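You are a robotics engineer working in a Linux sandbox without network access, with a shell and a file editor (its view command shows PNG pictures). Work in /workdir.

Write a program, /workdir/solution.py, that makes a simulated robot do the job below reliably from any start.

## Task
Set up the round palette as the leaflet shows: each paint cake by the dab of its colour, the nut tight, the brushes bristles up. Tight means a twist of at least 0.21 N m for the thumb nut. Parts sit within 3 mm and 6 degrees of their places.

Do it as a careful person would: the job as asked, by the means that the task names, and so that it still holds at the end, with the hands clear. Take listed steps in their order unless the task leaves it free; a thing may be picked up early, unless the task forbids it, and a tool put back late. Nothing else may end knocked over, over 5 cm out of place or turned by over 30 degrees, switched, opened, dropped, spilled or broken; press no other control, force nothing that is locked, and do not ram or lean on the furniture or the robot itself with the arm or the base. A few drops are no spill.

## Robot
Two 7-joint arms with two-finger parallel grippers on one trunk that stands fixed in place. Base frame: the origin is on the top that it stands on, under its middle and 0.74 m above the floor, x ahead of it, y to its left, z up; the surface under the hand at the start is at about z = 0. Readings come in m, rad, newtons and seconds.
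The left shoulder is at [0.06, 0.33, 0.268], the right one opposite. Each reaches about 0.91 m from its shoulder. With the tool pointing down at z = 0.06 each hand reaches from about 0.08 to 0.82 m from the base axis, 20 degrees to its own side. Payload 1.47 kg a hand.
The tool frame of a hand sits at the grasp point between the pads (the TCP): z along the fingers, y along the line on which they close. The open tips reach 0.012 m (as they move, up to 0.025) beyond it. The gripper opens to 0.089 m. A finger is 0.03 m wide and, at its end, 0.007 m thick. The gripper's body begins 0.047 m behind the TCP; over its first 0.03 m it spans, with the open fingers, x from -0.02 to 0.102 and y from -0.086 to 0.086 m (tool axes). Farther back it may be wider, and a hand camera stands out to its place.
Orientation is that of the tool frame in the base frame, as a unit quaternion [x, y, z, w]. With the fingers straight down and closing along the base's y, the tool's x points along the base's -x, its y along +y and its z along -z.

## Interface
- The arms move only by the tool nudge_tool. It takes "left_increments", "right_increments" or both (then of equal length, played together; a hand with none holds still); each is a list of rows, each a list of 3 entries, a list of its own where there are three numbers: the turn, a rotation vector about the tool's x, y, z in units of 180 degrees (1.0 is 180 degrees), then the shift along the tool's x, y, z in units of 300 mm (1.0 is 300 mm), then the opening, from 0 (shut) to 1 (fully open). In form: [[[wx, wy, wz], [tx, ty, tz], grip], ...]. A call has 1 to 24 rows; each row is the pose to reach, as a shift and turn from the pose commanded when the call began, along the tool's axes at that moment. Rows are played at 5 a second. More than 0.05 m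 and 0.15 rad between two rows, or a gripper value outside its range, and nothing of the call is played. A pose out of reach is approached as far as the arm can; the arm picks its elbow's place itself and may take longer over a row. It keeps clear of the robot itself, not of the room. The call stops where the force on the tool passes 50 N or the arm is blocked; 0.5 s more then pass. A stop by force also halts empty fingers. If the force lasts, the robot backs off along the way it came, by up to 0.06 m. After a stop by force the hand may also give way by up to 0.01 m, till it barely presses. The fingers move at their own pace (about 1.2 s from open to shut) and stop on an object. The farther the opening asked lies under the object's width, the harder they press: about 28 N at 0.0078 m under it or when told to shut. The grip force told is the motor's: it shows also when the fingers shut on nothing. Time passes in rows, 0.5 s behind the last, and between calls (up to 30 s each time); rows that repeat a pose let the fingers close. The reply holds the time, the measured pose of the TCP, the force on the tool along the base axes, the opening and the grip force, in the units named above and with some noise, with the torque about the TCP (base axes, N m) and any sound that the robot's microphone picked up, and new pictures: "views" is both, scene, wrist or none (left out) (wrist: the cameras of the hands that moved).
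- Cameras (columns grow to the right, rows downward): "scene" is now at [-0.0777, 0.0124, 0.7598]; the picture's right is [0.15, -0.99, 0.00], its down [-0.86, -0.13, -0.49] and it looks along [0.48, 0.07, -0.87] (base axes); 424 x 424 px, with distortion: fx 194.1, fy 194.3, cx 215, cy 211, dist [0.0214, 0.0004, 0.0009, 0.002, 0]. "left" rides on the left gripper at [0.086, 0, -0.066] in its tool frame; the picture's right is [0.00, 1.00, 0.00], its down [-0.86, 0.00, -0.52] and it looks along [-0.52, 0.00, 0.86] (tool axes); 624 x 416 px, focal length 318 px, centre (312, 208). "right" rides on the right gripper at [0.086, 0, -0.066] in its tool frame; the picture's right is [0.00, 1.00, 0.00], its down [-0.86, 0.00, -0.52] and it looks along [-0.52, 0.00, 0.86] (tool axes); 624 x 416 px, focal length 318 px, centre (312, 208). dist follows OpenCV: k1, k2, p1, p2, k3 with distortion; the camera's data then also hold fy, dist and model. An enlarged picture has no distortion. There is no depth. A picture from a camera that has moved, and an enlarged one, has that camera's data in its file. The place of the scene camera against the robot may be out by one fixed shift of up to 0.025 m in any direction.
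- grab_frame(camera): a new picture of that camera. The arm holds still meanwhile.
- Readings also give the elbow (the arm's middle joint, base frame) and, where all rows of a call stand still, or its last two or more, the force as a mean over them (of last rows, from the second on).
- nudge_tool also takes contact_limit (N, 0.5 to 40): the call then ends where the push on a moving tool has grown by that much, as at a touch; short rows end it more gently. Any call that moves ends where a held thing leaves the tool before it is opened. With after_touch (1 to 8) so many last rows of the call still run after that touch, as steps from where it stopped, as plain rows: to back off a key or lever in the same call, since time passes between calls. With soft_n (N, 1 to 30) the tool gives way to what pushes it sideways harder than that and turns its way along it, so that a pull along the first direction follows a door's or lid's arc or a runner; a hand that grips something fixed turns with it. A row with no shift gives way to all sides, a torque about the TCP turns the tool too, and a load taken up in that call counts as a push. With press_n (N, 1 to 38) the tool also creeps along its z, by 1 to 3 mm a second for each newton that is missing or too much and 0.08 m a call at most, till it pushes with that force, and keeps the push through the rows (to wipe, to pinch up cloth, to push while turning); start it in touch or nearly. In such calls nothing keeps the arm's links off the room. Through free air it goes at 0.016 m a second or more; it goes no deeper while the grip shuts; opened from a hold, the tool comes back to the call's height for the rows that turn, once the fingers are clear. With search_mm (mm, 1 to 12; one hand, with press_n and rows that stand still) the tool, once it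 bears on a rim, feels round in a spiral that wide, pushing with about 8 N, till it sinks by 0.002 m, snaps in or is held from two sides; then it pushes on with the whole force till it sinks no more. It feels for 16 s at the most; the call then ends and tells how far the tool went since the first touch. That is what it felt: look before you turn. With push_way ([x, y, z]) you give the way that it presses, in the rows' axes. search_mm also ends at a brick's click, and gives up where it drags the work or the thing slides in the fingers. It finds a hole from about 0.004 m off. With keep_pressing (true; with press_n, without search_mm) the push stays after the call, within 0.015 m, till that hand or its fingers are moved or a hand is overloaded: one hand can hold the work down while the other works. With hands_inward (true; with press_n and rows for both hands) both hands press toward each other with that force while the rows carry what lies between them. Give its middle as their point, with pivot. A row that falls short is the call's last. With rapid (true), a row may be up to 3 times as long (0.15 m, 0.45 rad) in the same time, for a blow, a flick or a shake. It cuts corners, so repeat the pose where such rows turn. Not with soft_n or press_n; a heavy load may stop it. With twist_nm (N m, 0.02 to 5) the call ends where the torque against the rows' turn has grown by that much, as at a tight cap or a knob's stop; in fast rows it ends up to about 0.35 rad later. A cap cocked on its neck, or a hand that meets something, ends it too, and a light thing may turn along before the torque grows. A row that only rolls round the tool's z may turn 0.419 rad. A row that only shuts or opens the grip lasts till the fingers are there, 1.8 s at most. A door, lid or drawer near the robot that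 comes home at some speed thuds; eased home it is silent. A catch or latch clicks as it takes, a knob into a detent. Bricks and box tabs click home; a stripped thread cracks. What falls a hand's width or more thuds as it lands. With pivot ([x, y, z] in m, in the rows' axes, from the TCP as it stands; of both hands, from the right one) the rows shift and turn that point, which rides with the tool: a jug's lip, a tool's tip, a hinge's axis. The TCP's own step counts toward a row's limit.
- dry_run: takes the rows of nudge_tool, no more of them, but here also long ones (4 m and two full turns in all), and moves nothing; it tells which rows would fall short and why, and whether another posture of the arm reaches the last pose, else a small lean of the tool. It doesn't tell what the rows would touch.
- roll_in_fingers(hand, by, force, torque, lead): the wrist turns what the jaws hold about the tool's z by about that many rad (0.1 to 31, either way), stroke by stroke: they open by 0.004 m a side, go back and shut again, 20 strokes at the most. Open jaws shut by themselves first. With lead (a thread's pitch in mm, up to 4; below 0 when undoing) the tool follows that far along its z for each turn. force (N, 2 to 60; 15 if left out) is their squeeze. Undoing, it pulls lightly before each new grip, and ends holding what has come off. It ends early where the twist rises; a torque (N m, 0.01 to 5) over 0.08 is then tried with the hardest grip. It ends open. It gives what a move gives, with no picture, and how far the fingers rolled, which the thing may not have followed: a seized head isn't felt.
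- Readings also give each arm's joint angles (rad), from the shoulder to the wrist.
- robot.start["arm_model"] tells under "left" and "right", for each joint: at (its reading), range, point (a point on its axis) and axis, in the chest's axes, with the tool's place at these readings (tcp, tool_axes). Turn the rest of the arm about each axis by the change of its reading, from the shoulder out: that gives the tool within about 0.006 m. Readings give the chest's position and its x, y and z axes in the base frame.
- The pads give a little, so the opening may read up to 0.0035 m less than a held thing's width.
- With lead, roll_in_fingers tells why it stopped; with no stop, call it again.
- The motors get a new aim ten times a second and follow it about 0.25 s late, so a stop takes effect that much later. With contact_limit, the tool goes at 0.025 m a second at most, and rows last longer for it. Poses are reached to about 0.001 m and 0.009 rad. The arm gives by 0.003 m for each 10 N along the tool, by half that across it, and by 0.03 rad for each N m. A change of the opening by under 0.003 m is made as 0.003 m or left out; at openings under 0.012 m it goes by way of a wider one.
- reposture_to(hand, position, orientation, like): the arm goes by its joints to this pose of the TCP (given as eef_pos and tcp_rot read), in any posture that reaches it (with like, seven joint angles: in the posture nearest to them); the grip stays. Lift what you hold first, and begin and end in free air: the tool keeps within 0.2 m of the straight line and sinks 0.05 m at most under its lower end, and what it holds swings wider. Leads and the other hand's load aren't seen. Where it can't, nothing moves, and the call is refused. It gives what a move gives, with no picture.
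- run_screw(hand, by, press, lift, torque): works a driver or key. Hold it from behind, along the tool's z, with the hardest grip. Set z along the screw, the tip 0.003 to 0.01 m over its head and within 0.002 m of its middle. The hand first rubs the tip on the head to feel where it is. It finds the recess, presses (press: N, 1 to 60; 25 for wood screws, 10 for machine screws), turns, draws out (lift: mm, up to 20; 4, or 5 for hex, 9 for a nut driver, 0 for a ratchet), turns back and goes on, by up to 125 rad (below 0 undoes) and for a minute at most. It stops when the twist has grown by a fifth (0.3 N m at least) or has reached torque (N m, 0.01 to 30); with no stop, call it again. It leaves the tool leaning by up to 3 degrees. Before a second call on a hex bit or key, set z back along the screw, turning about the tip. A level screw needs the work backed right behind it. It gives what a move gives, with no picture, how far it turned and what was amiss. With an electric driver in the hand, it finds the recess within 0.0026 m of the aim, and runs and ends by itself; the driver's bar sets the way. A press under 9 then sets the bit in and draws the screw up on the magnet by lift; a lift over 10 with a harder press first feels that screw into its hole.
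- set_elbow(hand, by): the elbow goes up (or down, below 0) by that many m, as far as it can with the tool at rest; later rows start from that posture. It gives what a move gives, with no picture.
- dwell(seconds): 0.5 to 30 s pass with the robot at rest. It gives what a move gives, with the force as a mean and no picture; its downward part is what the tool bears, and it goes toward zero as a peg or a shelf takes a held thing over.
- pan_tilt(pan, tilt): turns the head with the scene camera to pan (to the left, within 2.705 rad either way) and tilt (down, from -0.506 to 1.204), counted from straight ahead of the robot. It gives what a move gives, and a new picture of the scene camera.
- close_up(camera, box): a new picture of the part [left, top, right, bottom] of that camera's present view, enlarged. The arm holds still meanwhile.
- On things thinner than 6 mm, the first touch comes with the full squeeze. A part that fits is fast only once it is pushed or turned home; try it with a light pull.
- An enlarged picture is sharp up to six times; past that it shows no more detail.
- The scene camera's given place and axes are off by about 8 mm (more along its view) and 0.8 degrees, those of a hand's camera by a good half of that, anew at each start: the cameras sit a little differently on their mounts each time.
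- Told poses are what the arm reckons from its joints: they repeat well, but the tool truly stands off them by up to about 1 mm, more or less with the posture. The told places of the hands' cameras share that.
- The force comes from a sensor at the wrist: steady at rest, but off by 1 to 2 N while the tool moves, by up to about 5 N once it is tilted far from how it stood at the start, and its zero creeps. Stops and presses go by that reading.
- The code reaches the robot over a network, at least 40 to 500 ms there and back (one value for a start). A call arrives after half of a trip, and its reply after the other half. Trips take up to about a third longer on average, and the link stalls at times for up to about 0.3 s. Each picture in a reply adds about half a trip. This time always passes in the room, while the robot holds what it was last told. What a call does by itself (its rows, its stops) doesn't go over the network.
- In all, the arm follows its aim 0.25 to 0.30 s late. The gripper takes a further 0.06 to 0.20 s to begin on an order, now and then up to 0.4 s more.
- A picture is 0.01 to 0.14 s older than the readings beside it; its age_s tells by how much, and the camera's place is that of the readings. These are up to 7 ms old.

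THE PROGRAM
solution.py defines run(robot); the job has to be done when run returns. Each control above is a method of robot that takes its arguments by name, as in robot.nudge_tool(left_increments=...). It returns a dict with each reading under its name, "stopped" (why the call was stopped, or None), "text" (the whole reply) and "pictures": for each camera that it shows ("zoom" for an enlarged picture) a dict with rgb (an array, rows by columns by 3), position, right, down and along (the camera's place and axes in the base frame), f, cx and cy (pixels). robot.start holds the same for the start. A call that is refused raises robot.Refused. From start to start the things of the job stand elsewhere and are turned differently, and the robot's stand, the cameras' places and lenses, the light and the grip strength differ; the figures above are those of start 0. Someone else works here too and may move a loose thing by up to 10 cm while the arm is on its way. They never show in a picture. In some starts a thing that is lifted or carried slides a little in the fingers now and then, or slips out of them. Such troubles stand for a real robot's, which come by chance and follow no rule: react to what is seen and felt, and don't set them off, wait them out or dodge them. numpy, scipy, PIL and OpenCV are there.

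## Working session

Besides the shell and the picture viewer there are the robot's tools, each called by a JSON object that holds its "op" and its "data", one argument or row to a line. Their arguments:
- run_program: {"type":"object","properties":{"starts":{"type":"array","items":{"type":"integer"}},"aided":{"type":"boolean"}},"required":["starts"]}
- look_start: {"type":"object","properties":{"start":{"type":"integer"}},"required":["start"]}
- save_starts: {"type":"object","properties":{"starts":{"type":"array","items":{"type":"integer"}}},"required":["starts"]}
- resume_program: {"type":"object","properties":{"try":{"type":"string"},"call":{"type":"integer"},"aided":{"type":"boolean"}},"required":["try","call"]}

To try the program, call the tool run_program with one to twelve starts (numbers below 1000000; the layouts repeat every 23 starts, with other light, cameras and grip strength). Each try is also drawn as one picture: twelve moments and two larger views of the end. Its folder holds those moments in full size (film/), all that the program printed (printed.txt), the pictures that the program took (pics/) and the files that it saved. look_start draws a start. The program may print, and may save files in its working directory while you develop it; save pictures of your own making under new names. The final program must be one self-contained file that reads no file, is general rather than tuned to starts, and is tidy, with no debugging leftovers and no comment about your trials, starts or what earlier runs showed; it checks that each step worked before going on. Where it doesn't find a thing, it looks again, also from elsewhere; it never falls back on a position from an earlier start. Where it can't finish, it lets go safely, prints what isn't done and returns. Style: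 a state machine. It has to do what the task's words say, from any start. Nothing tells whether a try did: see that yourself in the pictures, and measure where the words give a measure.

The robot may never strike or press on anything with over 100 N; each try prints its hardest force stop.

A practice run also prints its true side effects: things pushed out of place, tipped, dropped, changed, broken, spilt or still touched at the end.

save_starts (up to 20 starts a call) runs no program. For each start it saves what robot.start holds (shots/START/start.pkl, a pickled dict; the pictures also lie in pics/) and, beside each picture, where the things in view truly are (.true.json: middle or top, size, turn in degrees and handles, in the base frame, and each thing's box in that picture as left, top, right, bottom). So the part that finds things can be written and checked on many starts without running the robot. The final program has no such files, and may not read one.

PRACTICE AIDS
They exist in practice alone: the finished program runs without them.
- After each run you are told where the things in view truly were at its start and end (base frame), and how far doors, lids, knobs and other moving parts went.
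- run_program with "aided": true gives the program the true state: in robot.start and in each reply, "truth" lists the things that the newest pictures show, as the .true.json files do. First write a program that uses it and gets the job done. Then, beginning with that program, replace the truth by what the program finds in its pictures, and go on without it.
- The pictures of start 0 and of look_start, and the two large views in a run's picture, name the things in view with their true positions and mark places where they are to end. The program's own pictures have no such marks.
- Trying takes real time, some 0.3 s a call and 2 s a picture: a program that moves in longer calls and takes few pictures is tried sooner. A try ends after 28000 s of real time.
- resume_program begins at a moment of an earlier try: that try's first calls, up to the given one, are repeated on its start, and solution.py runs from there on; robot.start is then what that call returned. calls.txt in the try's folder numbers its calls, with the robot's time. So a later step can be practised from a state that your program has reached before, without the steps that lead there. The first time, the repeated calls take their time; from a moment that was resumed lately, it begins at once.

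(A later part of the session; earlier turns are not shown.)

View /workdir/runs/042_start4014/film.png

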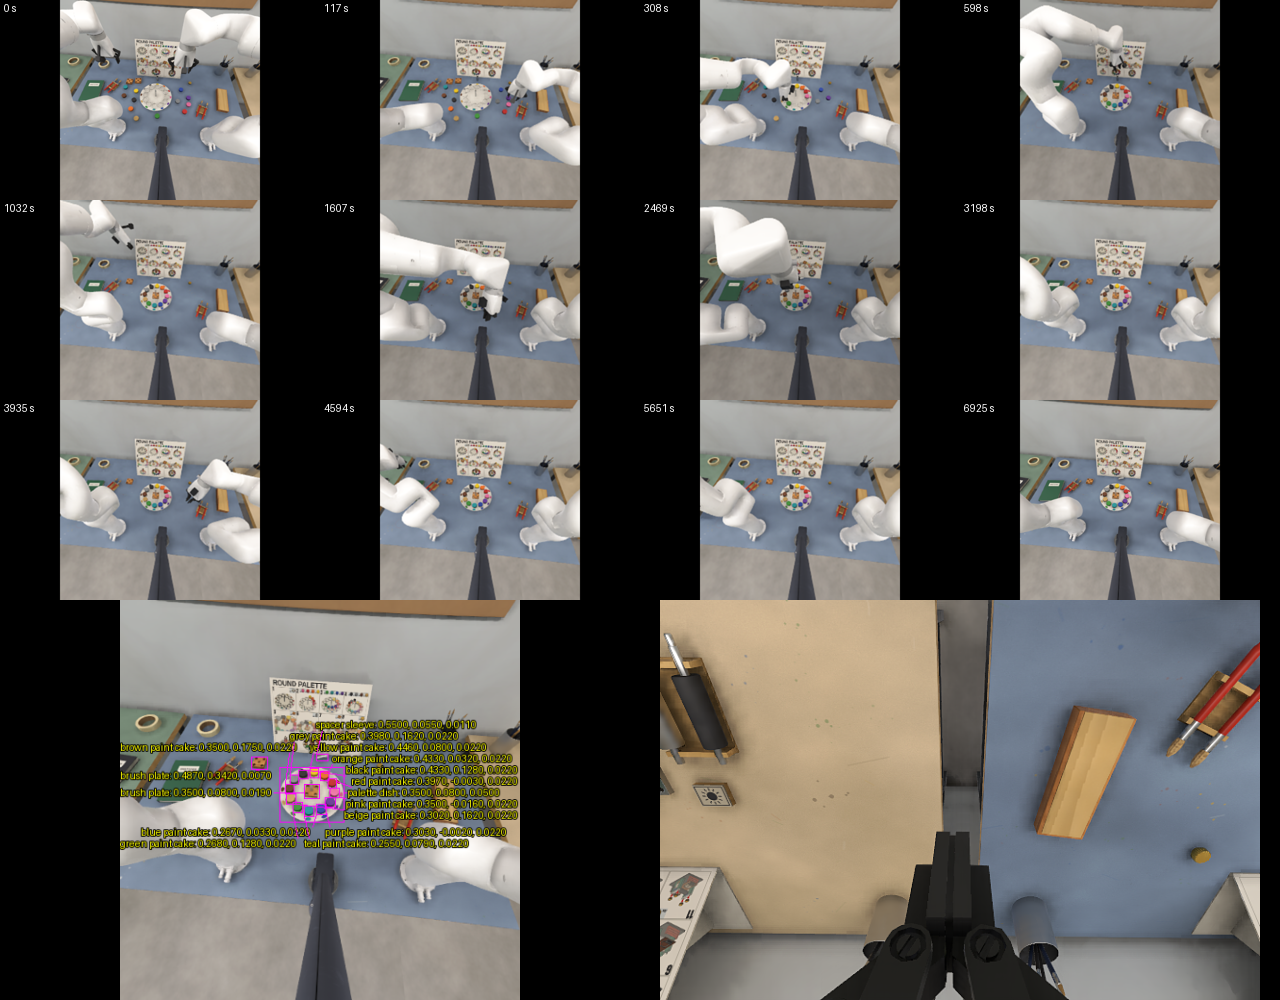

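View /workdir/runs/042_start4022/film.png

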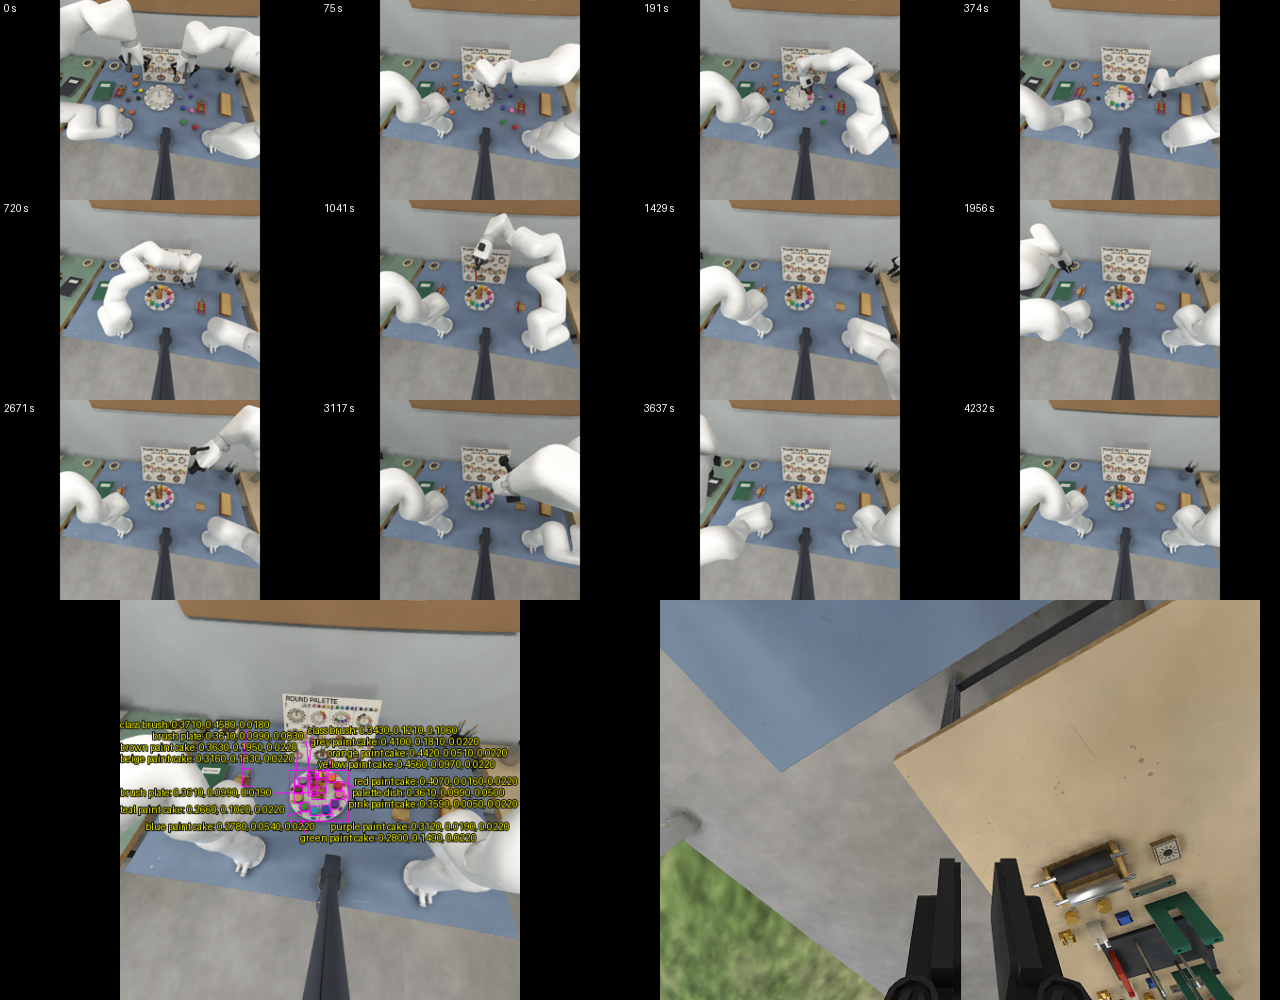

